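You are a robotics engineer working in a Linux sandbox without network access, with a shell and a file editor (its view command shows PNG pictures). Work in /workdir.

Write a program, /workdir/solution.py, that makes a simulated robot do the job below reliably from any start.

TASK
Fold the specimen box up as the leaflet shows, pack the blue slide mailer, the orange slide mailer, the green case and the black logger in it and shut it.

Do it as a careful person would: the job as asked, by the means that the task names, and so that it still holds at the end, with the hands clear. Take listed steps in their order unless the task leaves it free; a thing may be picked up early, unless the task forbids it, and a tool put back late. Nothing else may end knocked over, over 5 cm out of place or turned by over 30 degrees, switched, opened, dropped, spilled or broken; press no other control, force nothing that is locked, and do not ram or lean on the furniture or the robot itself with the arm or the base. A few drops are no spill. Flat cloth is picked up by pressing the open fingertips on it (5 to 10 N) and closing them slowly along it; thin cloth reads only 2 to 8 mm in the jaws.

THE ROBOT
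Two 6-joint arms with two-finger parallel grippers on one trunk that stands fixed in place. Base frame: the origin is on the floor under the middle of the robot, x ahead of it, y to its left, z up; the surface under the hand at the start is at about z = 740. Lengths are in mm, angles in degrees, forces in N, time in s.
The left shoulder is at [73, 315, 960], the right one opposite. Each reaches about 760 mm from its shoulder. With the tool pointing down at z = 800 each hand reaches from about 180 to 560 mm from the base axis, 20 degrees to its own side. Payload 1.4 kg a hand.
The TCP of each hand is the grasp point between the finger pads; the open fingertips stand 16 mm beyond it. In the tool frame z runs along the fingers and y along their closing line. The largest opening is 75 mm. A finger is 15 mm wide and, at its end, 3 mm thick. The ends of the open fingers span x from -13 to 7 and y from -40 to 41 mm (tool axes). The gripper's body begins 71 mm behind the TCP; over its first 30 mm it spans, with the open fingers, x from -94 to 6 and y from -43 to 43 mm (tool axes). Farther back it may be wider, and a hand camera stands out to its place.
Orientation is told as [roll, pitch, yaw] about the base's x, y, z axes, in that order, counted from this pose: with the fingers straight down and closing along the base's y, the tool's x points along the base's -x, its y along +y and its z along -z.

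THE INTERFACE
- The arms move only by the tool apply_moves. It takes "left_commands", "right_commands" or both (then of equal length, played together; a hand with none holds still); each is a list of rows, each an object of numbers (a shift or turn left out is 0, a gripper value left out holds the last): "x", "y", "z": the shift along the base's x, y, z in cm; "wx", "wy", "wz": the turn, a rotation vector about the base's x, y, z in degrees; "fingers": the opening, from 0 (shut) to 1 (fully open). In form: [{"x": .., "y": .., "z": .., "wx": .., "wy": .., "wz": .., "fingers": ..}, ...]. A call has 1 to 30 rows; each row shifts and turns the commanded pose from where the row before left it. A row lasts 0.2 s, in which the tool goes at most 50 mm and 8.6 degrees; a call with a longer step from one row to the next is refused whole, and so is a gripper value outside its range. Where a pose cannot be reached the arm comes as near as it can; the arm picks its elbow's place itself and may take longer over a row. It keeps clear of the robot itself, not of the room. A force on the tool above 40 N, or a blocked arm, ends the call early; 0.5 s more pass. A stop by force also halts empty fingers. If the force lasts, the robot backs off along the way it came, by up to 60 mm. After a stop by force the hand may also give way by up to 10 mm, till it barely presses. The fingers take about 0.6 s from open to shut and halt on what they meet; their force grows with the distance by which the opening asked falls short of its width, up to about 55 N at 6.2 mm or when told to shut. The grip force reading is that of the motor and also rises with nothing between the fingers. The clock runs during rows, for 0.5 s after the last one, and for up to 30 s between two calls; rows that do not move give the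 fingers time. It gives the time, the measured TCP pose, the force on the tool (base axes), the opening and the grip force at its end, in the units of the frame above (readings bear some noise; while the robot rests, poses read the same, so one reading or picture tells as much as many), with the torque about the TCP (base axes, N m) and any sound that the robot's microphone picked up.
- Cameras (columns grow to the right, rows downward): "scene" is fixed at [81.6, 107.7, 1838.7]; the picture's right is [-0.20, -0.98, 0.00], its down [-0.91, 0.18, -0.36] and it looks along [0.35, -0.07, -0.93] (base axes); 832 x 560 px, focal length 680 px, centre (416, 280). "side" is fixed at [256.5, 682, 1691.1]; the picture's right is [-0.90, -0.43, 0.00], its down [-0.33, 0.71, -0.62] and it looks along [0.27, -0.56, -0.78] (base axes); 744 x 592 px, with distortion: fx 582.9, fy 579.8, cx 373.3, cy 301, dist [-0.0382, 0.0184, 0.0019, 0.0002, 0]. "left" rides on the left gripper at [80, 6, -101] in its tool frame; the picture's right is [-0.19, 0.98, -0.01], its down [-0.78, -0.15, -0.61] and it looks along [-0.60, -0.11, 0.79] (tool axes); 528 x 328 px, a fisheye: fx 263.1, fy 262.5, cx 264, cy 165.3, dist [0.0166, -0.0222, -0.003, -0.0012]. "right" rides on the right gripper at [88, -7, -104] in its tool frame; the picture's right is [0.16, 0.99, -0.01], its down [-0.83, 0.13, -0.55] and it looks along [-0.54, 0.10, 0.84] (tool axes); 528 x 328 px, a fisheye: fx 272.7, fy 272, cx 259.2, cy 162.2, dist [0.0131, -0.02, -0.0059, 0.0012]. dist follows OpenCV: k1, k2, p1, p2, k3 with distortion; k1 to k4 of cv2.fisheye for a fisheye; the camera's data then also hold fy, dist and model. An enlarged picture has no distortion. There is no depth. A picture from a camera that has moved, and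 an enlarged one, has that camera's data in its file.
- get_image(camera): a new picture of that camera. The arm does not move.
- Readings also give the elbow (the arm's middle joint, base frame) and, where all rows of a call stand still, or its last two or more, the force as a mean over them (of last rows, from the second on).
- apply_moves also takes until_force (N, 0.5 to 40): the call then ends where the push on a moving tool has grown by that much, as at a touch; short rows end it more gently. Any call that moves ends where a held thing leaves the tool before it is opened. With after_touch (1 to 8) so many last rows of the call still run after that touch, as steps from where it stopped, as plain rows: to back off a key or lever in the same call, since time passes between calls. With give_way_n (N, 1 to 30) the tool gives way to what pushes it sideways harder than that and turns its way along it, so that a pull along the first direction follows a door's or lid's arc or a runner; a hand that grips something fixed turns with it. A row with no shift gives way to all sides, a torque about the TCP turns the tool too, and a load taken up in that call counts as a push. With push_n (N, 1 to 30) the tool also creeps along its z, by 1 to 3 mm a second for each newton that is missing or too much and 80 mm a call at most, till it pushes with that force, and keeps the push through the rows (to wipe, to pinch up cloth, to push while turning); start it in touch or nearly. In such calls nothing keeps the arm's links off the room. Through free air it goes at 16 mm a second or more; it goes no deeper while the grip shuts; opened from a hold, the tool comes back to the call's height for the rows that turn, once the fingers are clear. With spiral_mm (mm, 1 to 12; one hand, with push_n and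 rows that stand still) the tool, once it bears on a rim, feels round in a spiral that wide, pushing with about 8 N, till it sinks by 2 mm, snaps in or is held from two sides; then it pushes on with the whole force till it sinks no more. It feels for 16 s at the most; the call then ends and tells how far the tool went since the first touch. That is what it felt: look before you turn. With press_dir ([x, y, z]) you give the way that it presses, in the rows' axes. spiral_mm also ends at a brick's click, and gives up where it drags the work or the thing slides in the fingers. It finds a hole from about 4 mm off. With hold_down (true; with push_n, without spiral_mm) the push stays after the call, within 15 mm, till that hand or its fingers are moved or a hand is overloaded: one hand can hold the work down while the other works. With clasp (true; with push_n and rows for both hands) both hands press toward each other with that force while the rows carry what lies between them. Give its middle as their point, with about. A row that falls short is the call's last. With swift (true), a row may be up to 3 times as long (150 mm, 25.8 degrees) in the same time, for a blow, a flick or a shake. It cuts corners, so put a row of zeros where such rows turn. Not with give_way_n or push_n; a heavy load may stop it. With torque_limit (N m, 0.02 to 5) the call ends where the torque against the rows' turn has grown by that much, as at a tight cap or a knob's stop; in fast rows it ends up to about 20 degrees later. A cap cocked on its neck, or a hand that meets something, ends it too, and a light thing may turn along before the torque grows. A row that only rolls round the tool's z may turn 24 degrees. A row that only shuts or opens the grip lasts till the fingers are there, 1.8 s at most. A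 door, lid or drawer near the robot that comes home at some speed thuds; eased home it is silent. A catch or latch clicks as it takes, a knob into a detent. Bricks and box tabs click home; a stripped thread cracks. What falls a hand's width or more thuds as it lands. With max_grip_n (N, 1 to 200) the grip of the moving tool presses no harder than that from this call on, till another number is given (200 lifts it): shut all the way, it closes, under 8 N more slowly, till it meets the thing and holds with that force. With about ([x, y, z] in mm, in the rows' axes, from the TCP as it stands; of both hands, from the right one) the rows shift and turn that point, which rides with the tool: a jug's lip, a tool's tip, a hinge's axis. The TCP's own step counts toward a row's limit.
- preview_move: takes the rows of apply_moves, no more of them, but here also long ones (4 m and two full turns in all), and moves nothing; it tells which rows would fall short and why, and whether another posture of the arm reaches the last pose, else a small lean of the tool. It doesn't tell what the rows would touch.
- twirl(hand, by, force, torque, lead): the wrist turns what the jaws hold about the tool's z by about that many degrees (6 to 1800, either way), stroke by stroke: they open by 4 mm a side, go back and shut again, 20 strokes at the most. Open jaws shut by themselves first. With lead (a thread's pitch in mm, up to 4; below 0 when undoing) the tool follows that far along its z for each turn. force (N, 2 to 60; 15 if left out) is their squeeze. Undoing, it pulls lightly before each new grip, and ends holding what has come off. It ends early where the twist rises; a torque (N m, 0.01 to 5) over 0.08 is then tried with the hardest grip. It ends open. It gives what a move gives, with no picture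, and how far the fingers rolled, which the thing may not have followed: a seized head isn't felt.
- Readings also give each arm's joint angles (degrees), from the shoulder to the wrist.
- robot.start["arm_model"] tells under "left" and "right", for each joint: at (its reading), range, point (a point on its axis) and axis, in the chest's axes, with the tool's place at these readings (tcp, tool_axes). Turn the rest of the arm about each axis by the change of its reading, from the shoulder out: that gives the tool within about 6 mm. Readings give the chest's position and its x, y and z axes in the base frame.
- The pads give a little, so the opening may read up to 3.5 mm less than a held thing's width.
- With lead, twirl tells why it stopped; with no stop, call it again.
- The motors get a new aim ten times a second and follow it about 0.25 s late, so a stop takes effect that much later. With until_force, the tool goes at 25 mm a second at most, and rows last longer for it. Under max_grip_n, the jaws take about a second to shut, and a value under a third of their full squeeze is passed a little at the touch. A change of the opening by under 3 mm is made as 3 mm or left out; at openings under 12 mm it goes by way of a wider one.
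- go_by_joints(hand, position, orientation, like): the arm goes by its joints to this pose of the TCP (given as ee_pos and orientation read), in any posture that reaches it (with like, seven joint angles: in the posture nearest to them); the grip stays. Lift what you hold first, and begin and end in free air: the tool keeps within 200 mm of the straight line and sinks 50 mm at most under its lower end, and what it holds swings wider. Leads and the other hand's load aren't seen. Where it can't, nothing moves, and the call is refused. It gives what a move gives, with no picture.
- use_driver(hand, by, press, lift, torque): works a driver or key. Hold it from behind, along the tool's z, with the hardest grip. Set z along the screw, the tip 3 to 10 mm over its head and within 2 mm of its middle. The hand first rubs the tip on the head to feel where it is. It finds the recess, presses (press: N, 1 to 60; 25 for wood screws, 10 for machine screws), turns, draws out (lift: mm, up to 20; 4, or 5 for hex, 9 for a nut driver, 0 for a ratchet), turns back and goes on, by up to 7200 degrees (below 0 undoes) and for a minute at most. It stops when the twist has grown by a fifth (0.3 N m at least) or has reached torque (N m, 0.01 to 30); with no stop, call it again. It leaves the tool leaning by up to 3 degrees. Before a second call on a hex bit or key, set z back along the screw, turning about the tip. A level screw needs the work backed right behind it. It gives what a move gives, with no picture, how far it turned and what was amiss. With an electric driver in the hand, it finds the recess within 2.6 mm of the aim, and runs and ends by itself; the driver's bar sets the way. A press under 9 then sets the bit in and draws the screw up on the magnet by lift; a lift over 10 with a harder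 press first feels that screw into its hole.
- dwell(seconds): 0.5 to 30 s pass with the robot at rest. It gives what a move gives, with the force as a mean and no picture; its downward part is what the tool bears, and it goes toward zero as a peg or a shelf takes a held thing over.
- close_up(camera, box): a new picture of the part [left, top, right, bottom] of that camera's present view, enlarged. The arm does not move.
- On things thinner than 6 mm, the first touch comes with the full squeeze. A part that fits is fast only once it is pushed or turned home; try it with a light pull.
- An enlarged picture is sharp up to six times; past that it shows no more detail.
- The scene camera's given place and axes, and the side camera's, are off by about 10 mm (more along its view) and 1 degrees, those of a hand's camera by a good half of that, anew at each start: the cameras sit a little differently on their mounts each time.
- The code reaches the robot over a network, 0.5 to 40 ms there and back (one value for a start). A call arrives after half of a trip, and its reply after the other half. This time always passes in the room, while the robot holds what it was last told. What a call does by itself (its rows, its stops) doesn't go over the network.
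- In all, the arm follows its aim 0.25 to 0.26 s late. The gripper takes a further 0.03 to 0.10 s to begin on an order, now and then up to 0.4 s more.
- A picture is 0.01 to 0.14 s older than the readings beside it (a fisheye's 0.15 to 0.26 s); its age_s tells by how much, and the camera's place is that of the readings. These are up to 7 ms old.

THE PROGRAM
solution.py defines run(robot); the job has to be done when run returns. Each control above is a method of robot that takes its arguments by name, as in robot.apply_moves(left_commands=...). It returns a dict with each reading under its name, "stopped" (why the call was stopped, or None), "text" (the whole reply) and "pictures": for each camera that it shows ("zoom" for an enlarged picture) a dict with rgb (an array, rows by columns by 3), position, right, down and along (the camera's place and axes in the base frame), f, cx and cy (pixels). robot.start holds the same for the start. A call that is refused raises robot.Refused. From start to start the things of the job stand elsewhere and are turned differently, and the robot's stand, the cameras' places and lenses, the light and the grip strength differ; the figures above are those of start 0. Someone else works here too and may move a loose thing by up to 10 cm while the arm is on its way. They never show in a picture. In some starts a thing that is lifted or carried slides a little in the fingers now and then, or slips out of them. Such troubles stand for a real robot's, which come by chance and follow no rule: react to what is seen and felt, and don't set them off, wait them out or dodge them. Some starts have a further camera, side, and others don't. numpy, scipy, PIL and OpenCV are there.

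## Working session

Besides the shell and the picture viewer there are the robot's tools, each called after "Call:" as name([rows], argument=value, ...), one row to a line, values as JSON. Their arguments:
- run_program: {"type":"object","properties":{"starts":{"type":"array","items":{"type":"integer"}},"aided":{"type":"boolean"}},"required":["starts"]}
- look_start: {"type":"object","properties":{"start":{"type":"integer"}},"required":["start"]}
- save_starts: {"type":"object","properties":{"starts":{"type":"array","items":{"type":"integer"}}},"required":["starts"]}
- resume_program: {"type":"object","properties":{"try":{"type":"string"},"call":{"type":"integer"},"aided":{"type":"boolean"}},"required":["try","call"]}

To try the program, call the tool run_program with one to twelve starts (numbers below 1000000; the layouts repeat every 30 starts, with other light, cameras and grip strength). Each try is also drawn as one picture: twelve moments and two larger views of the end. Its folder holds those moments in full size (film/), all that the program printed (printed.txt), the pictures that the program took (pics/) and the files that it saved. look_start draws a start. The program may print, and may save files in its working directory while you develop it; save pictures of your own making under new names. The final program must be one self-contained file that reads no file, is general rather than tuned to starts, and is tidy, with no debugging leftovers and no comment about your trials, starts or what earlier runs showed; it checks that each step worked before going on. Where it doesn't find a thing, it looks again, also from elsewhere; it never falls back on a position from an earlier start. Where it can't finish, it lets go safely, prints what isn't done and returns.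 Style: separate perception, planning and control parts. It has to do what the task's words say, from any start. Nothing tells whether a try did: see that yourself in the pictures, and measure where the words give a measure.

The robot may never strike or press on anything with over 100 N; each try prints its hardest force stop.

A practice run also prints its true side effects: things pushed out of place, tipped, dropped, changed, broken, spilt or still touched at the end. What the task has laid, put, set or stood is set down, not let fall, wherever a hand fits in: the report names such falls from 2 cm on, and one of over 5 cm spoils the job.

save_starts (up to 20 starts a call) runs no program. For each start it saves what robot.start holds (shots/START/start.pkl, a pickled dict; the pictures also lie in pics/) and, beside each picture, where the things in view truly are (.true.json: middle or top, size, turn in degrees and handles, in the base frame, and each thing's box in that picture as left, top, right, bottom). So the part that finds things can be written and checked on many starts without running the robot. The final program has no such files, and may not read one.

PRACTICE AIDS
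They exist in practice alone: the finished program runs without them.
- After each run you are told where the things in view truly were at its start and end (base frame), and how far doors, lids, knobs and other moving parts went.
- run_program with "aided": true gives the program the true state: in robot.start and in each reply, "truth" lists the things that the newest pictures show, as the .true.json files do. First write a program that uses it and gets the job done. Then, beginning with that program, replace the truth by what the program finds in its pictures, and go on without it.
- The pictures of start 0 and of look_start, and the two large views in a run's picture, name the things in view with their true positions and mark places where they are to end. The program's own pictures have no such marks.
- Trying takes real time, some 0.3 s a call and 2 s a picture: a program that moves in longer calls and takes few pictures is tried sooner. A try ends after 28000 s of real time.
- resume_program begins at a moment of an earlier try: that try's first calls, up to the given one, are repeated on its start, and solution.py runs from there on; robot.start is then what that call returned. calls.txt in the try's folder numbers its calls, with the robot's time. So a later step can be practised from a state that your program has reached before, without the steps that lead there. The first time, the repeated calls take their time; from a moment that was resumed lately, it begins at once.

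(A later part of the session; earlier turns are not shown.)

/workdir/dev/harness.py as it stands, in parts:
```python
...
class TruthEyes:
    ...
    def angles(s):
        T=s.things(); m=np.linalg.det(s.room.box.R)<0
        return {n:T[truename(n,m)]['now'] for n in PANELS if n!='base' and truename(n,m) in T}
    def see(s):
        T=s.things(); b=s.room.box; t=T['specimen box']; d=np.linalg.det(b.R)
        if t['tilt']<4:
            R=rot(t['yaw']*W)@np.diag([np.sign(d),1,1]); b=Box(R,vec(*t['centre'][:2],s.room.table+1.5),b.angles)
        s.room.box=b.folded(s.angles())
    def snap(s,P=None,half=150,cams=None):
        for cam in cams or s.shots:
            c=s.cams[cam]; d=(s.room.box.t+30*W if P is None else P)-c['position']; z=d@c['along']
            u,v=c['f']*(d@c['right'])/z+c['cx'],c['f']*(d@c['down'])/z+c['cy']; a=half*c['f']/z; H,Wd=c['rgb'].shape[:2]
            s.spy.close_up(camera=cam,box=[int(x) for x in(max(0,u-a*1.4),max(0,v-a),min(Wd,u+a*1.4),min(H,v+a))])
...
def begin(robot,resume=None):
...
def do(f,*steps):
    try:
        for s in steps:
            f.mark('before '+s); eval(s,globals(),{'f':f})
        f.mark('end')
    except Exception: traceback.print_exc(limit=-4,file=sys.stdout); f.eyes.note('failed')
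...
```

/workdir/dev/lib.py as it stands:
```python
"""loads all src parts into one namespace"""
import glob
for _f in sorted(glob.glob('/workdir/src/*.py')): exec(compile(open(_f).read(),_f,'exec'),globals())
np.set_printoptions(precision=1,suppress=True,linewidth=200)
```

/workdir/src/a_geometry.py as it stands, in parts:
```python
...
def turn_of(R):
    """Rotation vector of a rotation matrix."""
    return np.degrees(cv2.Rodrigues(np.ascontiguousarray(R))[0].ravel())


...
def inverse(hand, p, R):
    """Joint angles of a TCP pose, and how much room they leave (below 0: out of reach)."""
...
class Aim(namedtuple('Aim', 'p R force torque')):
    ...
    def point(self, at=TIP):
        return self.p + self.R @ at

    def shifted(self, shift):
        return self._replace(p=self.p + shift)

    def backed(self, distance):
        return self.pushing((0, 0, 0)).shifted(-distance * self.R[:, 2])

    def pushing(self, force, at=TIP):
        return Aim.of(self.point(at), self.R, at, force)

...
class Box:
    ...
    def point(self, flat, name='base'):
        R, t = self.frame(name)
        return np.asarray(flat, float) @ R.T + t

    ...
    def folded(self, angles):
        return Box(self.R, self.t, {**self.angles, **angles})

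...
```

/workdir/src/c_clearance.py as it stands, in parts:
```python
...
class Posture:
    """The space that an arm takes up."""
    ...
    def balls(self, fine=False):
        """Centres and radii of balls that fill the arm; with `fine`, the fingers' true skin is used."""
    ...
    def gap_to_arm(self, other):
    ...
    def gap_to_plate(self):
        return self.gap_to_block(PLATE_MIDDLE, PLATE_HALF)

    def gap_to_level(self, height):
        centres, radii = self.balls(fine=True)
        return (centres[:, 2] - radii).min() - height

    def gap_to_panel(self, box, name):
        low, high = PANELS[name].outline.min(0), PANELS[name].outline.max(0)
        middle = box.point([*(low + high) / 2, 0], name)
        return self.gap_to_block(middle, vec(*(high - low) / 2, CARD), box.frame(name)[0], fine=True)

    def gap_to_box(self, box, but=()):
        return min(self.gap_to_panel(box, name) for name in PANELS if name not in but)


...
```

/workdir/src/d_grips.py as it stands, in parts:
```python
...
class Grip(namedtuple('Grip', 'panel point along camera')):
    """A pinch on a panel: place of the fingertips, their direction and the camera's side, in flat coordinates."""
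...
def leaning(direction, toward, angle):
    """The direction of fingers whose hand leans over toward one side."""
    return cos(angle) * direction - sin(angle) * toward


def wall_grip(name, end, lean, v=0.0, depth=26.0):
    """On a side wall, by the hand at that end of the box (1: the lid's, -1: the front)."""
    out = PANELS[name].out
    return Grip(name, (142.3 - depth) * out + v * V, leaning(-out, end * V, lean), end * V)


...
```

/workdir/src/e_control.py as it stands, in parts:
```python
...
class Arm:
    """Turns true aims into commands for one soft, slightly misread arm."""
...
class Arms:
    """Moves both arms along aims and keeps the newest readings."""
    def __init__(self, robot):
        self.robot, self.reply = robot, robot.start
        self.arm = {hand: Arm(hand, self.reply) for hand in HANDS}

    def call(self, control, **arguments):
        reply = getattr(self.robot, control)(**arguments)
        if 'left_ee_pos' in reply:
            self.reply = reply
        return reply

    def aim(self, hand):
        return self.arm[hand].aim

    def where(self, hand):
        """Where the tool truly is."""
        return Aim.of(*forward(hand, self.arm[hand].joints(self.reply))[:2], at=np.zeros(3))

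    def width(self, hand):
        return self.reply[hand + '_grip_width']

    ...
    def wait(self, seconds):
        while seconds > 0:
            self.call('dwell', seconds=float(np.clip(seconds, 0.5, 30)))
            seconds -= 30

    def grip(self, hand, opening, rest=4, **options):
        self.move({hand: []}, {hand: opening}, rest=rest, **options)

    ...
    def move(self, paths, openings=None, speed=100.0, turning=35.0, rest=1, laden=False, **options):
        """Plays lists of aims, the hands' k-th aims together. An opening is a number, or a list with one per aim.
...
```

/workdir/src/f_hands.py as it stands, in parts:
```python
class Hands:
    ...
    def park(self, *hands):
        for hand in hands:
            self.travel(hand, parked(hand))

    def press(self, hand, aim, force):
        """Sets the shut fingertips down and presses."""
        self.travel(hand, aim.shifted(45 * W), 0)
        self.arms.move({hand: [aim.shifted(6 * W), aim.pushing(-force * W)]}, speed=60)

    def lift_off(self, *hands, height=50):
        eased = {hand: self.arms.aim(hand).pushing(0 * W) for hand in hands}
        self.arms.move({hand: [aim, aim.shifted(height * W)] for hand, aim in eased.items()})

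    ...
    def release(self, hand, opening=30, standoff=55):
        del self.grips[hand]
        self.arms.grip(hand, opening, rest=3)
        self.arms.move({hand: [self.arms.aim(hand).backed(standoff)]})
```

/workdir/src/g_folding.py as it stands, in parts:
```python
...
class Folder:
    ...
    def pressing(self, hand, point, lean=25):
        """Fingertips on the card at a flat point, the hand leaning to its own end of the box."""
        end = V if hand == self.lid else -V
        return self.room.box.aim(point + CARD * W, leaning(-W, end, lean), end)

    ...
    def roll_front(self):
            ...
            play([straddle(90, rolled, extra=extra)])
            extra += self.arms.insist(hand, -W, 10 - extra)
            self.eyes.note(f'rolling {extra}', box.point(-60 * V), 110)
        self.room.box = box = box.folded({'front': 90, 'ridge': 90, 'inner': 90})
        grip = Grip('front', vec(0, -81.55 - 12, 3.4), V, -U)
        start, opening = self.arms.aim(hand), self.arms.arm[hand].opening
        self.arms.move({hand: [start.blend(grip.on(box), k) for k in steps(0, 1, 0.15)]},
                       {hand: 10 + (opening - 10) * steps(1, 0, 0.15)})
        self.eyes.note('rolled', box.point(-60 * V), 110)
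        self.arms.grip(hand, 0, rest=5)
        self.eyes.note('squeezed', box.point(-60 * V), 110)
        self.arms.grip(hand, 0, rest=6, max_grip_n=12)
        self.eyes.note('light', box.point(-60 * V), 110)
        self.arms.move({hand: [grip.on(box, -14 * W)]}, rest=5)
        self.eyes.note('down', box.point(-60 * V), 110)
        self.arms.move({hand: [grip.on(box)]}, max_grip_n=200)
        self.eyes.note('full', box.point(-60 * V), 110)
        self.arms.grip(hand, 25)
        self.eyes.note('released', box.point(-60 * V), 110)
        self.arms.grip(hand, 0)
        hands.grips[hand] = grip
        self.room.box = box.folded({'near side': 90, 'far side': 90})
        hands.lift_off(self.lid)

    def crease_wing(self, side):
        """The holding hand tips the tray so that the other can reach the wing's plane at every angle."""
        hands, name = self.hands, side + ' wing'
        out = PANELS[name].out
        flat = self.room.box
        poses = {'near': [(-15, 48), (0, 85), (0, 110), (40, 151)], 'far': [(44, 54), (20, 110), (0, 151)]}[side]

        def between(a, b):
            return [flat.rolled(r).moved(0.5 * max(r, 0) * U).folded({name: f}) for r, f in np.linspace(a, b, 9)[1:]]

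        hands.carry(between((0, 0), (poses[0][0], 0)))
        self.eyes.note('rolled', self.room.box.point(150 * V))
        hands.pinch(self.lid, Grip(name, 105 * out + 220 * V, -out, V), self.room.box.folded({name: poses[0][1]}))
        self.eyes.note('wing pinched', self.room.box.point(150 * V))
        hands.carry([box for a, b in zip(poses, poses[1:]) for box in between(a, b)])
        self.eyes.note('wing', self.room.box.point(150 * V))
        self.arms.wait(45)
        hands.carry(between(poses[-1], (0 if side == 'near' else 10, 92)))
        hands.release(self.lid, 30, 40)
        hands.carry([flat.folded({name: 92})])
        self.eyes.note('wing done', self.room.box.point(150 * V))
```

```bash
cd /workdir; dev/o | sed 's/|l.*|r/|r/; s/ front=.*nbe=[0-9]*//; s/ box.* t[0-9]//' | cut -c1-260 | tr '\n' ' ' | sed 's/\[\([0-9]*|\)/\n[\1/g'
```

```text
== before f.test(): call 152 
[153|408s|p1] start: |r e[-1 -5 -4] F[0 -1 4] g8.4/55  90.0 71.4 108.8 
[158|418s|p1] open: |r e[1 -2 -4] F[0 1 0] g20.4/0  89.8 69.8 108.6 
[160|422s|p1] shut 9.8: |r e[1 -2 -2] F[-1 -1 0] g10.2/2  89.8 69.5 108.8 
[161|424s|p1] down: |r e[1 -2 -4] F[-1 0 3] g10.2/2  89.8 69.5 108.8 
[164|427s|p1] open: |r e[1 -2 -2] F[0 0 0] g20.2/0  89.8 69.6 108.7 
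[166|431s|p1] shut 9.2: |r e[2 -1 -1] F[0 -1 0] g10.0/8  89.8 69.5 108.8 
[167|433s|p1] down: |r e[2 -2 -2] F[1 0 7] g10.0/8  89.8 69.5 108.8 
[170|437s|p1] open: |r e[2 -1 -1] F[-1 0 1] g19.8/0  89.8 69.6 108.8 
[172|441s|p1] shut 8.5: |r e[2 -1 -1] F[0 0 0] g9.6/11  89.9 69.4 109.2 
[173|443s|p1] down: |r e[2 -1 -2] F[-1 0 6] g9.6/11  89.9 69.4 109.3 
[175|450s|p1] open: |r e[2 -1 -2] F[-1 -1 -1] g20.4/2  88.5 70.0 92.9 
[178|457s|p1] pressed:1 |r e[54 38 12] F[8 3 10] g11.6/55  90.5 60.2 119.3 
[179|459s|p1] pressed:0 |r e[55 39 1] F[11 3 20] g12.8/55  90.5 69.6 110.4 
[180|462s|p1] off:1 |r e[60 27 17] F[6 3 3] g12.0/55  90.1 67.7 112.2 == end: call 180 
```

```bash
cd /workdir; cat > solution.py <<'E'
import sys; sys.path.insert(0,'/workdir/dev')
from harness import *
import os
MODE=int(os.getcwd().split('/')[-1][:3])%3
def test(f):
    h=f.front; A=f.arms; f.eyes.see(); box=f.room.box; grip=f.hands.grips[h]._replace(point=vec(0,-81.55-16,3.4))
    def note(t):
        f.eyes.note(t,snap=False); a=f.eyes.angles(); print('      ',a['front'],a['ridge'],a['inner'],turn_of(A.where(h).R@grip.on(box).R.T))
    f.eyes.snap(box.point(-60*V),110)
    f.hands.press(f.lid,f.pressing(f.lid,60*V,42),20)
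    A.grip(h,14); A.move({h:[grip.on(box)]})
    if MODE==0:
        A.grip(h,0,rest=8,max_grip_n=22); note('shut')
        for l in (8,14,20,0):
            a=grip._replace(along=leaning(V,W,l)).on(box,-5*W)
            A.move({h:[a]},rest=3); note(f'lean {l}')
    if MODE==1:
        A.grip(h,0,rest=8,max_grip_n=22); note('shut')
        for l in (12,-12,12,-12,0):
            a=grip._replace(along=leaning(V,U,l)).on(box,-10*W)
            A.move({h:[a]},rest=3); note(f'twist {l}')
    if MODE==2:
        for n in (7,8,9,9.8):
            A.grip(h,0,rest=5); note('shut'); A.grip(h,n,rest=10); note(f'ease {n}')
    A.move({h:[grip.on(box)]},max_grip_n=200)
    A.grip(h,22); note('open')
    A.move({h:[grip.on(box).shifted(70*W)]}); f.eyes.see(); box=f.room.box
    top = box.aim(vec(0, -76, 53), -W, -U)
    f.hands.press(h, top, 10); note('pressed')
    A.move({h: [top.pushing(-25 * W)]}); note('pressed')
    f.hands.lift_off(h); note('off')
def run(robot):
    f=begin(robot,'030'); f.eyes.shots=('scene',); f.test=lambda:test(f)
    do(f,"f.test()")
E
cat > dev/oo <<'E'
#!/bin/bash
/workdir/dev/o $1 | sed 's/|l.*|r/|r/; s/ front=.*nbe=[0-9]*//; s/ box.* t[0-9]//' | cut -c1-260 | tr '\n' ' ' | sed 's/\[\([0-9]*|\)/\n[\1/g'; echo
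E
chmod +x dev/oo
```

```text
(no output)
```

Call:
resume_program(try="030_start0", call=152, aided=true)

```text
start 0: the program ran to its end; ended at 435 s after 17 calls; force stops 0; side effects: referral is still touched; picture: runs/033_start0/film.png
truly, at the start (base frame, mm): specimen box middle [473.0, -13.0, 741.0], turned -7.0 degrees; blue slide mailer middle [622.0, -324.0, 748.0], turned -24.0 degrees; specimen box inside top [473.0, -11.0, 743.0], turned -7.0 degrees; orange slide mailer middle [668.0, 454.0, 748.0], turned -146.0 degrees; green case middle [535.0, 404.0, 749.0], turned 144.0 degrees; black logger middle [449.0, 414.0, 748.0], turned -19.0 degrees; specimen box inner wall middle [453.0, -176.0, 741.0], turned to -0.0 degrees (shut 90.0, open 0.0); specimen box wall top middle [456.0, -148.0, 741.0], turned to -0.0 degrees (shut 90.0, open 0.0); specimen box left front ear middle [344.0, -105.0, 741.0], turned to -0.0 degrees (shut 90.0, open 0.0); specimen box front wall middle [460.0, -119.0, 741.0], turned to -0.0 degrees (shut 90.0, open 0.0); specimen box right front ear middle [576.0, -133.0, 741.0], turned to -0.0 degrees (shut 90.0, open 0.0)
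truly, at the end (base frame, mm): specimen box middle [397.0, -5.0, 741.0], turned 0.0 degrees; blue slide mailer middle [622.0, -324.0, 748.0], turned -24.0 degrees; specimen box inside top [397.0, -3.0, 743.0], turned 0.0 degrees; orange slide mailer middle [668.0, 454.0, 748.0], turned -146.0 degrees; green case middle [535.0, 404.0, 749.0], turned 144.0 degrees; black logger middle [449.0, 414.0, 748.0], turned -19.0 degrees; specimen box back wall middle [398.0, 103.0, 742.0], turned to 0.9 degrees (shut 90.0, open 0.0); specimen box left back ear middle [334.0, 74.0, 767.0], turned to 89.4 degrees (shut 90.0, open 0.0); specimen box right back ear middle [461.0, 73.0, 767.0], turned to 90.0 degrees (shut 90.0, open 0.0); specimen box wall top middle [397.0, -83.0, 792.0], turned to 90.0 degrees (shut 90.0, open 0.0); specimen box inner wall middle [397.0, -79.0, 767.0], turned to 89.2 degrees (shut 90.0, open 0.0); specimen box front wall middle [396.0, -87.0, 767.0], turned to 89.4 degrees (shut 90.0, open 0.0); specimen box left front ear middle [334.0, -83.0, 767.0], turned to 89.6 degrees (shut 90.0, open 0.0); specimen box left side middle [305.0, -4.0, 767.0], turned to 89.2 degrees (shut 90.0, open 0.0); specimen box right side middle [489.0, -5.0, 767.0], turned to 89.2 degrees (shut 90.0, open 0.0); specimen box lid middle [398.0, 205.0, 743.0], turned to -0.5 degrees (shut 90.0, open 0.0)
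truly, parts that move: specimen box inner wall turns from 90 (shut) to 0 (open) degrees: -0 at the start, -0 to 109 on the way, 89.2 at the end; specimen box wall top turns from 90 (shut) to 0 (open) degrees: -0 at the start, -0 to 90 on the way, 90 at the end; specimen box left front ear turns from 90 (shut) to 0 (open) degrees: -0 at the start, -0 to 90 on the way, 89.6 at the end; specimen box front wall turns from 90 (shut) to 0 (open) degrees: -0 at the start, -0 to 90.5 on the way, 89.4 at the end; specimen box right front ear turns from 90 (shut) to 0 (open) degrees: -0 at the start, -0 to -0 on the way, -0 at the end; specimen box back wall turns from 90 (shut) to 0 (open) degrees: 0.7 at the start, 0.7 to 6.8 on the way, 0.9 at the end; specimen box left back ear turns from 90 (shut) to 0 (open) degrees: 89.4 at the start, 89.4 to 89.4 on the way, 89.4 at the end; specimen box right back ear turns from 90 (shut) to 0 (open) degrees: 90 at the start, 90 to 90 on the way, 90 at the end
```

Call:
resume_program(try="030_start0", call=152, aided=true)

```text
start 0: the program ran to its end; ended at 439 s after 18 calls; force stops 0; side effects: referral is still touched; picture: runs/034_start0/film.png
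truly, at the start (base frame, mm): specimen box middle [473.0, -13.0, 741.0], turned -7.0 degrees; blue slide mailer middle [622.0, -324.0, 748.0], turned -24.0 degrees; specimen box inside top [473.0, -11.0, 743.0], turned -7.0 degrees; orange slide mailer middle [668.0, 454.0, 748.0], turned -146.0 degrees; green case middle [535.0, 404.0, 749.0], turned 144.0 degrees; black logger middle [449.0, 414.0, 748.0], turned -19.0 degrees; specimen box inner wall middle [453.0, -176.0, 741.0], turned to -0.0 degrees (shut 90.0, open 0.0); specimen box wall top middle [456.0, -148.0, 741.0], turned to -0.0 degrees (shut 90.0, open 0.0); specimen box left front ear middle [344.0, -105.0, 741.0], turned to -0.0 degrees (shut 90.0, open 0.0); specimen box front wall middle [460.0, -119.0, 741.0], turned to -0.0 degrees (shut 90.0, open 0.0); specimen box right front ear middle [576.0, -133.0, 741.0], turned to -0.0 degrees (shut 90.0, open 0.0)
truly, at the end (base frame, mm): specimen box middle [397.0, -5.0, 741.0], turned -1.0 degrees; blue slide mailer middle [622.0, -324.0, 748.0], turned -24.0 degrees; specimen box inside top [397.0, -3.0, 743.0], turned -1.0 degrees; orange slide mailer middle [668.0, 454.0, 748.0], turned -146.0 degrees; green case middle [535.0, 404.0, 749.0], turned 144.0 degrees; black logger middle [449.0, 414.0, 748.0], turned -19.0 degrees; specimen box back wall middle [398.0, 102.0, 742.0], turned to 0.9 degrees (shut 90.0, open 0.0); specimen box left back ear middle [334.0, 74.0, 767.0], turned to 89.4 degrees (shut 90.0, open 0.0); specimen box right back ear middle [461.0, 73.0, 767.0], turned to 90.0 degrees (shut 90.0, open 0.0); specimen box wall top middle [396.0, -84.0, 793.0], turned to 86.5 degrees (shut 90.0, open 0.0); specimen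 box inner wall middle [396.0, -80.0, 768.0], turned to 92.7 degrees (shut 90.0, open 0.0); specimen box front wall middle [396.0, -87.0, 767.0], turned to 89.4 degrees (shut 90.0, open 0.0); specimen box left front ear middle [333.0, -83.0, 767.0], turned to 89.6 degrees (shut 90.0, open 0.0); specimen box left side middle [305.0, -4.0, 767.0], turned to 89.0 degrees (shut 90.0, open 0.0); specimen box right side middle [489.0, -6.0, 767.0], turned to 89.0 degrees (shut 90.0, open 0.0); specimen box lid middle [399.0, 204.0, 742.0], turned to -1.0 degrees (shut 90.0, open 0.0)
truly, parts that move: specimen box inner wall turns from 90 (shut) to 0 (open) degrees: -0 at the start, -0 to 108.9 on the way, 92.7 at the end; specimen box wall top turns from 90 (shut) to 0 (open) degrees: -0 at the start, -0 to 86.5 on the way, 86.5 at the end; specimen box left front ear turns from 90 (shut) to 0 (open) degrees: -0 at the start, -0 to 89.7 on the way, 89.6 at the end; specimen box front wall turns from 90 (shut) to 0 (open) degrees: -0 at the start, -0 to 90.1 on the way, 89.4 at the end; specimen box right front ear turns from 90 (shut) to 0 (open) degrees: -0 at the start, -0 to -0 on the way, -0 at the end; specimen box back wall turns from 90 (shut) to 0 (open) degrees: 0.7 at the start, 0.7 to 1.3 on the way, 0.9 at the end; specimen box left back ear turns from 90 (shut) to 0 (open) degrees: 89.4 at the start, 89.4 to 89.4 on the way, 89.4 at the end; specimen box right back ear turns from 90 (shut) to 0 (open) degrees: 90 at the start, 90 to 90 on the way, 90 at the end
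```

```bash
cd /workdir; dev/oo 033; dev/oo 034
```

```text
== before f.test(): call 152 
[158|417s|p1] shut: |r e[1 -1 -5] F[0 0 0] g8.8/21  89.9 71.2 109.0 [0. 0.2 0. ] 
[159|418s|p1] lean 8: |r e[0 0 0] F[0 -5 4] g9.6/26  90.5 75.6 104.7 [-7. 0.2 0.2] 
[160|420s|p1] lean 14: |r e[1 0 8] F[-1 -5 7] g11.2/24  90.5 78.2 102.2 [-12.3 0.5 0.2]  [161] ['heard: click, click'] 
[161|421s|p1] lean 20: |r e[1 0 13] F[0 -4 7] g14.0/26  90.5 80.0 100.5 [-17.9 1. 0. ] 
[162|423s|p1] lean 0: |r e[1 -1 -8] F[2 0 4] g9.0/18  89.6 79.9 100.5 [0.2 0.2 0.2] 
[164|425s|p1] open: |r e[2 0 -6] F[0 0 -1] g21.6/0  89.5 79.7 99.4 [0.6 0.1 0. ] 
[167|430s|p1] pressed: |r e[2 1 -4] F[0 0 10] g0.0/37  89.6 79.8 99.2 [0.1 0.4 0. ] 
[168|432s|p1] pressed: |r e[2 1 -7] F[-1 0 22] g0.0/37  89.8 89.9 89.3 [0.2 0.2 0.1] 
[169|435s|p1] off: |r e[4 3 -3] F[0 0 0] g0.0/37  89.4 90.0 89.2 [0.6 0.5 0. ] == end: call 169 
== before f.test(): call 152 
[158|417s|p1] shut: |r e[1 -1 -5] F[0 0 -1] g8.8/21  89.9 71.2 108.9 [0. 0.2 0. ] 
[159|419s|p1] twist 12: |r e[0 -2 -5] F[-2 0 11] g8.8/21  90.0 71.7 108.4 [0.6 11.9 0.1] 
[160|421s|p1] twist -12: |r e[2 -1 -8] F[2 -1 6] g8.8/21  89.9 72.0 108.2 [0.1 -12.5 0.1] 
[161|423s|p1] twist 12: |r e[-1 -2 -6] F[-2 -2 8] g8.8/22  90.1 72.9 107.3 [0.6 12.1 0. ] 
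[162|424s|p1] twist -12: |r e[2 -1 -10] F[1 0 6] g8.8/22  89.8 73.2 107.0 [0.1 -12.4 0. ] 
[163|426s|p1] twist 0: |r e[1 -3 -9] F[0 -1 10] g8.8/21  90.0 73.7 106.5 [0.5 0.3 0. ] 
[165|429s|p1] open: |r e[1 0 -6] F[1 0 0] g21.8/0  89.7 74.9 104.0 [0. 0. 0.]  [168] ['heard: click, click'] 
[168|434s|p1] pressed: |r e[2 1 -5] F[-1 0 11] g0.0/43  89.5 80.7 98.3 [0.3 0.3 0. ] 
[169|436s|p1] pressed: |r e[1 2 -7] F[0 0 23] g0.0/42  89.7 86.4 92.9 [0.4 0.2 0.1] 
[170|439s|p1] off: |r e[2 4 -3] F[0 0 0] g0.0/42  89.4 86.5 92.7 [0.9 0.3 0. ] == end: call 170 
```

```bash
cd /workdir; python3 - <<'E'
p='src/g_folding.py'; s=open(p).read()
a=s.index("        self.eyes.note('rolled', box.point(-60 * V), 110)"); b=s.index("    def crease_wing")
s=s[:a]+'''        hands.grips[hand] = grip

    def lock_front(self):
        """Squeezes the double wall flat and leans the hand, so that its inner pad drives the tabs into the slots."""
        hands, arms, hand, box = self.hands, self.arms, self.front, self.room.box
        grip = hands.grips[hand]._replace(point=vec(0, -81.55 - 15, 3.4))
        clicks = arms.clicks
        for attempt in range(4):
            arms.grip(hand, 0, rest=5, max_grip_n=200)
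            if arms.width(hand) > 9.5:
                arms.wait(15)
            self.eyes.note('squeezed', box.point(-60 * V), 110)
            arms.grip(hand, 14, rest=3)
            arms.move({hand: [grip.on(box)]})
            arms.grip(hand, 0, rest=7, max_grip_n=22 + 5 * attempt)
            arms.move({hand: [grip._replace(along=leaning(V, W, lean)).on(box, -5 * W) for lean in (8, 15, 22)]}, turning=20, rest=3)
            self.eyes.note('leaned', box.point(-60 * V), 110)
            arms.move({hand: [grip.on(box)]})
            if arms.clicks > clicks:
                break
        arms.grip(hand, 45, max_grip_n=200)
        hands.release(hand, 45, 60)
        self.room.box = box.folded({'near side': 90, 'far side': 90})
        hands.lift_off(self.lid)
        hands.park(self.lid)
        self.eyes.see()
        hands.press(hand, self.room.box.aim(vec(0, -75.5, 53), -W, -U), 28)
        arms.wait(2)
        self.eyes.note('pressed', box.point(-60 * V), 110)
        hands.lift_off(hand)

'''+s[b:]
open(p,'w').write(s)
p='src/e_control.py'; s=open(p).read()
s=s.replace('''        self.arm = {hand: Arm(hand, self.reply) for hand in HANDS}
''','''        self.arm = {hand: Arm(hand, self.reply) for hand in HANDS}
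        self.clicks = 0                         # how many have been heard so far
''').replace('''            self.reply = reply
        return reply''','''            self.reply = reply
        self.clicks += sum(line.count('click') for line in reply['text'].splitlines() if line.startswith('heard'))
        return reply''')
open(p,'w').write(s)
E
cat > dev/t4.py <<'E'
from lib import *
import itertools,sys
tray={n:90 for n in PANELS if n.split()[-1] in('side','ear','front','ridge','inner')}
def post(h,a,o):
    q,r=inverse(h,a.p,a.R)
    return (Posture(h,q,o) if r>8 else None),r
for side in ('near','far'):
  name=side+' wing'; out=PANELS[name].out
  for worker in ('left','right'):
    res=[]
    for yaw,back,lean,cam,a0 in itertools.product((-40,-20,0,20,40),(35,50,70,88),(-20,0,20,35,50),(1,-1),(40,)):
        b=Box(rot(yaw*W),vec(395,0,741.5)).folded({**tray,'flap':0})
        g=Grip(name,108*out+(235 if lean>0 else 220)*V,leaning(-out,V,lean),cam*V)
        m=99;mb=99;P=[]
        for bk,a in ((50,a0),((50+back)/2,70),(back,100),(back,125),(back,151)):
            s=b.folded({'back':bk,name:a}); p,r=post(worker,g.on(s),3)
            if p is None: break
            m=min(m,r,p.gap_to_plate()-17); mb=min(mb,p.gap_to_box(s,but=(name,))); P.append(p)
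        else:
            s=b.folded({'back':50,name:a0}); p,r=post(worker,g.on(s).backed(40),75)
            if p is None or m<8: continue
            P.append(p); other='left' if worker=='right' else 'right'; best=(-99,)
            if other=='right': H=[(f'front u{u} l{l}',Grip('front',vec(u,-105,3.4),leaning(V,U,l),-U).on(b)) for u in(-40,0,40) for l in(0,-30,20)]
            else: H=[(f'{w} v{v} l{l}',wall_grip(w+' side',1,l,v).on(b)) for w in('near','far') for v in (0,50) for l in(20,45)]
            for t,a in H:
                p,r=post(other,a,5)
                if p is not None and p.gap_to_panel(s,'lid')>5 and p.gap_to_plate()>25: best=max(best,(round(min(p.gap_to_arm(x) for x in P)),t))
            res.append((min(m-8,best[0]-25,3*mb+6),yaw,back,lean,cam,round(m),round(mb,1),best))
    print(side,worker)
    for r in sorted(res)[::-1][:7]: print('  ',*[round(x,1) if isinstance(x,float) else x for x in r])
    for r in [r for r in sorted(res)[::-1] if r[1]==0][:3]: print('  y0',*[round(x,1) if isinstance(x,float) else x for x in r])
E
cd dev; time python3 t4.py
```

```text
near left
near right
far left
far right
real	0m1.296s
user	0m1.299s
sys	0m0.060s
```

```bash
cd /workdir; cat > dev/t5.py <<'E'
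from lib import *
import itertools,sys
tray={n:90 for n in PANELS if n.split()[-1] in('side','ear','front','ridge','inner')}
A=list(range(0,160,10))
for side in ('near','far'):
  name=side+' wing'; out=PANELS[name].out
  for worker in ('left','right'):
    res=[]
    for yaw,back,lean,cam in itertools.product((-90,-60,-30,0,30,60,90),(10,30,50,70,88),(-20,0,20,35,50,65),(1,-1)):
        b=Box(rot(yaw*W),vec(395,0,741.5)).folded({**tray,'back':back})
        g=Grip(name,108*out+(235 if lean>0 else 220)*V,leaning(-out,V,lean),cam*V)
        s=''
        for a in A:
            st=b.folded({name:a}); aim=g.on(st); q,r=inverse(worker,aim.p,aim.R)
            if r<8: s+='.'; continue
            p=Posture(worker,q,3)
            s+='p' if p.gap_to_plate()<25 else 't' if p.gap_to_level(740)<10 else 'b' if p.gap_to_box(st,but=(name,))<-4 else '#'
        res.append((s[4:].count('#'),s.count('#'),s,yaw,back,lean,cam))
    print(side,worker)
    for r in sorted(res)[::-1][:10]: print('  ',*r[2:])
E
cd dev; time python3 t5.py
```

```text
near left
   ###############. -90 88 35 -1
   ppp############b 30 70 65 1
   ...p###########b 0 50 65 1
   ##############.. -90 88 20 -1
   .#############.. -90 70 20 -1
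   .#############.. -90 70 0 -1
   ..p###########.. 0 70 65 1
   ...###########.. -90 50 -20 -1
   pppppp########## 30 50 50 1
   .....##########b 0 30 65 1
near right
   ...############# -30 70 0 -1
   .##############b 90 70 65 1
   ..ppp########### -30 50 -20 -1
   ...p###########. 90 50 50 1
   .....########### -60 88 20 -1
   .....########### -60 70 0 -1
   .....########### -60 50 -20 -1
   ..pppp########## -30 88 20 -1
   ...p##########.. -30 70 20 -1
   ...p##########.. -30 30 -20 -1
far left
   ################ 60 50 50 1
   ################ 60 50 35 1
   ###############b 60 70 65 1
   ###############b 60 50 65 1
   ###############b 30 50 65 1
   ###############. 30 30 65 1
   .##############b 90 70 65 1
   ..#############. 30 30 50 1
   ...p###########. 90 50 50 1
   .....########### 30 30 35 1
far right
   ..############## -60 88 20 -1
   ...############# -60 70 0 -1
   ...############# -60 50 -20 -1
   ###############. -90 88 35 -1
   ..#############b -60 88 35 -1
   .....########### -30 88 20 -1
   ....###########. -60 70 20 -1
   ##############.. -90 88 20 -1
   .#############.. -90 70 20 -1
   .#############.. -90 70 0 -1
real	0m8.807s
user	0m8.968s
sys	0m0.028s
```

```bash
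cd /workdir; cat > dev/t6.py <<'E'
from lib import *
import itertools,sys
tray={n:90 for n in PANELS if n.split()[-1] in('side','ear','front','ridge','inner')}
def leaf(p):
    c,r=p.balls(); return (555+0.3*(c[:,2]-740)-c[:,0]-r).min()
def margin(side,g,x,y,yaw,back,a,flap,first):
    name=side+' wing'
    st=Box(rot(yaw*W),vec(x,y,741.5)).folded({**tray,'back':back,name:a,'flap':flap,('far' if side=='near' else 'near')+' wing':OTHER})
    aim=g.on(st); q,r=inverse('left',aim.p,aim.R)
    if r<6: return r-8-20,'j'
    p=Posture('left',q,3); h=Grip('front',vec(0,-105,3.4),V,-U).on(st); q2,r2=inverse('right',h.p,h.R); p2=Posture('right',q2,9)
    pts=np.vstack([st.point(np.c_[PANELS[n].outline,0*PANELS[n].outline[:,0]],n) for n in('flap','near wing','far wing')])
    be=np.abs(pts-PLATE_MIDDLE)-PLATE_HALF
    m={'j':r-8,'j2':r2-8,'plate':(min(p.gap_to_plate(),p2.gap_to_plate())-25)/2,'arm':(p.gap_to_arm(p2)-25)/2,'box':2*(p.gap_to_box(st,but=(name,))+3),'table':(p.gap_to_level(740)-10)/2,'leaf':leaf(p)/2,'bp':(np.linalg.norm(np.maximum(be,0),axis=1).min()-15)/2}
    if first:
        a2=aim.backed(40); q,r=inverse('left',a2.p,a2.R); p=Posture('left',q,70); m['j0']=r-8; m['pl0']=(p.gap_to_plate()-25)/2; m['arm0']=(p.gap_to_arm(p2)-25)/2; m['leaf0']=leaf(p)/2
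    k=min(m,key=m.get); return m[k],k
side=sys.argv[1]; OTHER=float(sys.argv[2]); name=side+' wing'; out=PANELS[name].out
for lean in (30,40,50,58):
    g=Grip(name,110*out+243*V,leaning(-out,V,lean),V); print(side,lean)
    for a in (15,35,90,152):
        res=[]
        for y,yaw,back in itertools.product((0,),range(-20,70,10),(50,) if a<100 else (30,40,50,60)):
            m,k=margin(side,g,395,y,yaw,back,a,0,a<100); res.append((round(m),k,y,yaw,back))
        print('  ',a,*[f'{m}{k}(yaw{yaw} b{b})' for m,k,y,yaw,b in sorted(res)[::-1][:5]])
E
cd dev; python3 t6.py near 0 > /tmp/a & python3 t6.py far 90 >/tmp/b; wait; cat /tmp/a /tmp/b
```

```text
near 30
   15 -31j(yaw0 b50) -32j(yaw50 b50) -39j(yaw-10 b50) -41pl0(yaw10 b50) -43plate(yaw40 b50)
   35 -15pl0(yaw-10 b50) -22pl0(yaw0 b50) -25plate(yaw10 b50) -27plate(yaw40 b50) -27plate(yaw30 b50)
   90 9arm0(yaw-20 b50) 4arm0(yaw-10 b50) 2j0(yaw0 b50) -1j0(yaw10 b50) -7arm0(yaw20 b50)
   152 9bp(yaw40 b50) 7j(yaw30 b40) 5bp(yaw30 b30) 3j2(yaw50 b60) 1j(yaw20 b30)
near 40
   15 -31j(yaw0 b50) -34plate(yaw50 b50) -34plate(yaw40 b50) -34plate(yaw30 b50) -34plate(yaw20 b50)
   35 -10pl0(yaw-10 b50) -16plate(yaw0 b50) -18plate(yaw10 b50) -19plate(yaw20 b50) -19pl0(yaw30 b50)
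   90 12j0(yaw-20 b50) 10j0(yaw-10 b50) 8j0(yaw0 b50) 7j0(yaw10 b50) 5j0(yaw20 b50)
   152 8box(yaw40 b60) 8box(yaw40 b50) 8box(yaw30 b50) 8box(yaw30 b40) 8box(yaw20 b30)
near 50
   15 -23j(yaw10 b50) -26plate(yaw60 b50) -26plate(yaw50 b50) -26plate(yaw40 b50) -26plate(yaw30 b50)
   35 -9plate(yaw0 b50) -11plate(yaw10 b50) -13pl0(yaw20 b50) -17pl0(yaw30 b50) -19pl0(yaw50 b50)
   90 14j0(yaw20 b50) 14j0(yaw10 b50) 14j0(yaw0 b50) 13j0(yaw-10 b50) 13j0(yaw-20 b50)
   152 -2j2(yaw60 b60) -2box(yaw50 b60) -2box(yaw50 b50) -2box(yaw40 b60) -2box(yaw40 b50)
near 58
   15 -20plate(yaw20 b50) -23pl0(yaw30 b50) -23j(yaw10 b50) -25pl0(yaw60 b50) -25pl0(yaw50 b50)
   35 -3plate(yaw0 b50) -5plate(yaw10 b50) -12pl0(yaw20 b50) -16pl0(yaw30 b50) -19pl0(yaw60 b50)
   90 19j0(yaw10 b50) 18j0(yaw0 b50) 15pl0(yaw20 b50) 15j0(yaw-10 b50) 12j0(yaw-20 b50)
   152 -11box(yaw60 b60) -11box(yaw60 b50) -11box(yaw50 b60) -11box(yaw50 b50) -11box(yaw50 b40)
far 30
   15 -3bp(yaw60 b50) -26j(yaw50 b50) -43j(yaw40 b50) -70j(yaw30 b50) -72j(yaw20 b50)
   35 -3j0(yaw60 b50) -27j(yaw50 b50) -41j(yaw40 b50) -65j(yaw30 b50) -66j(yaw20 b50)
   90 -12arm0(yaw50 b50) -17arm0(yaw60 b50) -22j(yaw40 b50) -23j(yaw30 b50) -25j(yaw20 b50)
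   152 14j(yaw10 b60) 14box(yaw30 b60) 14box(yaw30 b50) 14box(yaw20 b60) 14box(yaw20 b50)
far 40
   15 -2j0(yaw50 b50) -3bp(yaw60 b50) -28j(yaw40 b50) -49j(yaw30 b50) -65j(yaw20 b50)
   35 -3bp(yaw60 b50) -4j0(yaw50 b50) -27j(yaw40 b50) -45j(yaw30 b50) -61j(yaw20 b50)
   90 1bp(yaw50 b50) 0j0(yaw40 b50) -2j0(yaw30 b50) -3bp(yaw60 b50) -4j0(yaw20 b50)
   152 8box(yaw40 b60) 8box(yaw40 b50) 8box(yaw30 b60) 8box(yaw30 b50) 8box(yaw30 b40)
far 50
   15 1bp(yaw50 b50) -3bp(yaw60 b50) -4j0(yaw40 b50) -30j(yaw30 b50) -58j(yaw20 b50)
   35 1bp(yaw50 b50) -3j0(yaw40 b50) -3bp(yaw60 b50) -28j(yaw30 b50) -55j(yaw20 b50)
   90 9j0(yaw30 b50) 9bp(yaw40 b50) 6j0(yaw20 b50) 2j0(yaw10 b50) 1bp(yaw50 b50)
   152 -2box(yaw50 b60) -2box(yaw50 b50) -2box(yaw40 b60) -2box(yaw40 b50) -2box(yaw30 b60)
far 58
   15 8j0(yaw40 b50) 1bp(yaw50 b50) -3bp(yaw60 b50) -7j0(yaw30 b50) -37j(yaw20 b50)
   35 8j0(yaw40 b50) 1bp(yaw50 b50) -3bp(yaw60 b50) -5j0(yaw30 b50) -31j(yaw20 b50)
   90 16j2(yaw30 b50) 14j0(yaw20 b50) 9bp(yaw40 b50) 8j0(yaw10 b50) 2j0(yaw0 b50)
   152 -11box(yaw60 b60) -11box(yaw60 b50) -11box(yaw50 b60) -11box(yaw50 b50) -11box(yaw50 b40)
```

```bash
cd /workdir/dev; python3 - <<'E'
s=open('t6.py').read()
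s=s[:s.index('for lean in (30')]+'''for lean in (38,45,50):
    g=Grip(name,110*out+243*V,leaning(-out,V,lean),V); print(side,lean)
    for a in (45,58,90,152):
        res=[]
        for y,yaw,back in itertools.product((-60,0,60),range(-20,60,10),(48,) if a<100 else (35,48)):
            m,k=margin(side,g,405,y,yaw,back,a,0,a<100); res.append((round(m),k,y,yaw,back))
        print('  ',a,*[f'{m}{k}(y{y} yaw{yaw} b{b})' for m,k,y,yaw,b in sorted(res)[::-1][:5]])
'''
s=s.replace("a2=aim.backed(40); q,r=inverse('left',a2.p,a2.R); p=Posture('left',q,70)","a2=aim.backed(30); q,r=inverse('left',a2.p,a2.R); p=Posture('left',q,70 if a<80 else 25)")
open('t6.py','w').write(s)
E
python3 t6.py near 0 > /tmp/a & python3 t6.py far 90 >/tmp/b; wait; cat /tmp/a /tmp/b
```

```text
near 38
   45 5j(y-60 yaw-20 b48) 1pl0(y0 yaw-10 b48) 1pl0(y-60 yaw-10 b48) -1j(y60 yaw-10 b48) -9pl0(y60 yaw0 b48)
   58 17j(y-60 yaw-20 b48) 14pl0(y0 yaw-10 b48) 14pl0(y-60 yaw-10 b48) 12j(y60 yaw-10 b48) 7j(y0 yaw-20 b48)
   90 18j0(y60 yaw-20 b48) 16j0(y60 yaw-10 b48) 15j0(y0 yaw-20 b48) 14j0(y60 yaw0 b48) 13j0(y0 yaw-10 b48)
   152 10box(y0 yaw30 b35) 10box(y-60 yaw40 b48) 10box(y-60 yaw30 b48) 10box(y-60 yaw30 b35) 9j(y-60 yaw20 b35)
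near 45
   45 5pl0(y0 yaw-10 b48) 5pl0(y-60 yaw-10 b48) 1j(y-60 yaw-20 b48) -3pl0(y60 yaw0 b48) -3pl0(y0 yaw0 b48)
   58 19pl0(y0 yaw-10 b48) 19pl0(y-60 yaw-10 b48) 13j(y-60 yaw-20 b48) 11pl0(y60 yaw0 b48) 11pl0(y0 yaw0 b48)
   90 17j0(y60 yaw0 b48) 17j0(y60 yaw-10 b48) 17j0(y60 yaw-20 b48) 15j0(y0 yaw10 b48) 15j0(y0 yaw0 b48)
   152 4box(y0 yaw40 b48) 4box(y0 yaw30 b48) 4box(y0 yaw30 b35) 4box(y0 yaw20 b48) 4box(y0 yaw20 b35)
near 50
   45 9pl0(y-60 yaw-10 b48) 4j0(y0 yaw-10 b48) 1pl0(y60 yaw0 b48) 1pl0(y0 yaw0 b48) 1pl0(y-60 yaw0 b48)
   58 22pl0(y-60 yaw-10 b48) 16j(y0 yaw-10 b48) 15pl0(y60 yaw0 b48) 15pl0(y0 yaw0 b48) 15pl0(y-60 yaw0 b48)
   90 19j0(y0 yaw20 b48) 18j2(y60 yaw0 b48) 18j0(y0 yaw10 b48) 18j0(y0 yaw0 b48) 17j0(y60 yaw-10 b48)
   152 -2j(y60 yaw10 b35) -2box(y60 yaw20 b48) -2box(y60 yaw20 b35) -2box(y0 yaw50 b48) -2box(y0 yaw40 b48)
far 38
   45 1j0(y-60 yaw50 b48) -3j0(y0 yaw50 b48) -18j2(y60 yaw50 b48) -26j(y-60 yaw40 b48) -28j(y0 yaw40 b48)
   58 -1j0(y-60 yaw50 b48) -2j0(y0 yaw50 b48) -18j2(y60 yaw50 b48) -24j(y0 yaw40 b48) -25j(y60 yaw40 b48)
   90 3j0(y0 yaw40 b48) 2j2(y60 yaw20 b48) 1j0(y60 yaw10 b48) 1j0(y0 yaw30 b48) 0j0(y-60 yaw50 b48)
   152 10j(y0 yaw30 b35) 10j(y0 yaw10 b35) 10box(y0 yaw30 b48) 10box(y0 yaw20 b48) 10box(y-60 yaw40 b48)
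far 45
   45 4bp(y-60 yaw50 b48) -1j2(y0 yaw50 b48) -3j0(y-60 yaw40 b48) -6j0(y0 yaw40 b48) -12j2(y60 yaw40 b48)
   58 4bp(y-60 yaw50 b48) -1j2(y0 yaw50 b48) -1j0(y-60 yaw40 b48) -2j0(y0 yaw40 b48) -12j2(y60 yaw40 b48)
   90 8j0(y0 yaw30 b48) 7j0(y-60 yaw40 b48) 5j2(y0 yaw40 b48) 5j0(y60 yaw10 b48) 5j0(y0 yaw20 b48)
   152 4j(y-60 yaw0 b35) 4box(y0 yaw40 b48) 4box(y0 yaw30 b48) 4box(y0 yaw30 b35) 4box(y0 yaw20 b48)
far 50
   45 5j0(y-60 yaw40 b48) 4bp(y-60 yaw50 b48) 1j0(y0 yaw40 b48) -1j2(y0 yaw50 b48) -12j2(y60 yaw40 b48)
   58 6j0(y-60 yaw40 b48) 4j0(y0 yaw40 b48) 4bp(y-60 yaw50 b48) -1j2(y0 yaw50 b48) -6j0(y0 yaw30 b48)
   90 12j2(y0 yaw30 b48) 12bp(y-60 yaw40 b48) 11j0(y-60 yaw30 b48) 10j0(y0 yaw20 b48) 8j0(y60 yaw10 b48)
   152 -2box(y60 yaw20 b48) -2box(y60 yaw20 b35) -2box(y0 yaw50 b48) -2box(y0 yaw40 b48) -2box(y0 yaw30 b48)
```

```bash
cd /workdir/dev; python3 - <<'E'
s=open('t6.py').read()
s=s[:s.index('for lean in (38')]+'''for lean in (42,48):
    g=Grip(name,110*out+243*V,leaning(-out,V,lean),V); print(side,lean)
    for x in (350,375):
      for a in (25,45,90,152):
        res=[]
        for y,yaw,back in itertools.product((0,40),range(-10,60,10),(48,) if a<100 else (35,48)):
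            m,k=margin(side,g,x,y,yaw,back,a,FLAP,a<100); res.append((round(m),k,y,yaw,back))
        print('  ',x,a,*[f'{m}{k}(y{y} yaw{yaw} b{b})' for m,k,y,yaw,b in sorted(res)[::-1][:5]])
'''
s=s.replace("OTHER=float(sys.argv[2]);","OTHER=float(sys.argv[2]); FLAP=float(sys.argv[3]);")
open('t6.py','w').write(s)
E
python3 t6.py far 90 0 > /tmp/a & python3 t6.py far 90 55 >/tmp/b; wait; cat /tmp/a /tmp/b
```

```text
far 42
   350 25 -8j0(y40 yaw40 b48) -8bp(y40 yaw50 b48) -8bp(y0 yaw50 b48) -8bp(y0 yaw40 b48) -30j(y0 yaw30 b48)
   350 45 -8bp(y40 yaw50 b48) -8bp(y40 yaw40 b48) -8bp(y0 yaw50 b48) -8bp(y0 yaw40 b48) -24j(y0 yaw30 b48)
   350 90 9j0(y40 yaw10 b48) 9j0(y0 yaw20 b48) 9bp(y40 yaw20 b48) 7j0(y40 yaw0 b48) 7j0(y0 yaw10 b48)
   350 152 7box(y40 yaw20 b48) 7box(y0 yaw20 b48) 7box(y0 yaw10 b48) 6j(y40 yaw10 b48) 1j(y0 yaw10 b35)
   375 25 -8j0(y0 yaw40 b48) -8bp(y40 yaw50 b48) -8bp(y0 yaw50 b48) -24j(y40 yaw40 b48) -35j(y0 yaw30 b48)
   375 45 -5j0(y0 yaw40 b48) -7j0(y40 yaw40 b48) -8bp(y40 yaw50 b48) -8bp(y0 yaw50 b48) -29j(y0 yaw30 b48)
   375 90 8j0(y40 yaw20 b48) 8bp(y40 yaw30 b48) 8bp(y0 yaw30 b48) 7j0(y40 yaw10 b48) 6j0(y0 yaw20 b48)
   375 152 7box(y40 yaw30 b48) 7box(y40 yaw20 b48) 7box(y0 yaw30 b48) 7box(y0 yaw20 b48) 7box(y0 yaw10 b48)
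far 48
   350 25 -8bp(y40 yaw50 b48) -8bp(y40 yaw40 b48) -8bp(y0 yaw50 b48) -8bp(y0 yaw40 b48) -9j0(y0 yaw30 b48)
   350 45 -5bp(y0 yaw30 b48) -6j0(y40 yaw30 b48) -8bp(y40 yaw50 b48) -8bp(y40 yaw40 b48) -8bp(y0 yaw50 b48)
   350 90 13j0(y40 yaw10 b48) 11j0(y0 yaw10 b48) 10j0(y40 yaw0 b48) 9bp(y40 yaw20 b48) 9bp(y0 yaw20 b48)
   350 152 1box(y40 yaw20 b48) 1box(y40 yaw10 b48) 1box(y0 yaw20 b48) 1box(y0 yaw10 b48) 1box(y0 yaw10 b35)
   375 25 -3bp(y0 yaw40 b48) -4j0(y40 yaw40 b48) -8bp(y40 yaw50 b48) -8bp(y0 yaw50 b48) -26j(y0 yaw30 b48)
   375 45 -3bp(y40 yaw40 b48) -3bp(y0 yaw40 b48) -8bp(y40 yaw50 b48) -8bp(y0 yaw50 b48) -9j0(y0 yaw30 b48)
   375 90 13j0(y40 yaw20 b48) 12j0(y0 yaw20 b48) 10j0(y40 yaw10 b48) 8j0(y0 yaw10 b48) 8bp(y40 yaw30 b48)
   375 152 1box(y40 yaw30 b48) 1box(y40 yaw20 b48) 1box(y0 yaw30 b48) 1box(y0 yaw20 b48) 1box(y0 yaw20 b35)
far 42
   350 25 -8j0(y40 yaw40 b48) -8bp(y40 yaw50 b48) -8bp(y0 yaw50 b48) -8bp(y0 yaw40 b48) -30j(y0 yaw30 b48)
   350 45 -8bp(y40 yaw50 b48) -8bp(y40 yaw40 b48) -8bp(y0 yaw50 b48) -8bp(y0 yaw40 b48) -24j(y0 yaw30 b48)
   350 90 9j0(y40 yaw10 b48) 9j0(y0 yaw20 b48) 9bp(y40 yaw20 b48) 7j0(y40 yaw0 b48) 7j0(y0 yaw10 b48)
   350 152 -26j(y40 yaw30 b35) -27j(y40 yaw20 b35) -27j(y40 yaw0 b48) -28j(y40 yaw0 b35) -31j(y0 yaw-10 b35)
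   375 25 -8j0(y0 yaw40 b48) -8bp(y40 yaw50 b48) -8bp(y0 yaw50 b48) -24j(y40 yaw40 b48) -35j(y0 yaw30 b48)
   375 45 -5j0(y0 yaw40 b48) -7j0(y40 yaw40 b48) -8bp(y40 yaw50 b48) -8bp(y0 yaw50 b48) -29j(y0 yaw30 b48)
   375 90 8j0(y40 yaw20 b48) 8bp(y40 yaw30 b48) 8bp(y0 yaw30 b48) 7j0(y40 yaw10 b48) 6j0(y0 yaw20 b48)
   375 152 -22j(y40 yaw20 b35) -23j(y40 yaw30 b35) -23j(y0 yaw0 b48) -28j(y40 yaw0 b35) -29j(y40 yaw0 b48)
far 48
   350 25 -8bp(y40 yaw50 b48) -8bp(y40 yaw40 b48) -8bp(y0 yaw50 b48) -8bp(y0 yaw40 b48) -9j0(y0 yaw30 b48)
   350 45 -5bp(y0 yaw30 b48) -6j0(y40 yaw30 b48) -8bp(y40 yaw50 b48) -8bp(y40 yaw40 b48) -8bp(y0 yaw50 b48)
   350 90 13j0(y40 yaw10 b48) 11j0(y0 yaw10 b48) 10j0(y40 yaw0 b48) 9bp(y40 yaw20 b48) 9bp(y0 yaw20 b48)
   350 152 -23j(y40 yaw40 b35) -23j(y0 yaw30 b35) -23j(y0 yaw20 b35) -24j(y0 yaw0 b48) -25j(y0 yaw0 b35)
   375 25 -3bp(y0 yaw40 b48) -4j0(y40 yaw40 b48) -8bp(y40 yaw50 b48) -8bp(y0 yaw50 b48) -26j(y0 yaw30 b48)
   375 45 -3bp(y40 yaw40 b48) -3bp(y0 yaw40 b48) -8bp(y40 yaw50 b48) -8bp(y0 yaw50 b48) -9j0(y0 yaw30 b48)
   375 90 13j0(y40 yaw20 b48) 12j0(y0 yaw20 b48) 10j0(y40 yaw10 b48) 8j0(y0 yaw10 b48) 8bp(y40 yaw30 b48)
   375 152 -22j(y40 yaw40 b35) -22j(y40 yaw20 b35) -25j(y0 yaw0 b48) -26j(y40 yaw30 b35) -26j(y0 yaw0 b35)
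```

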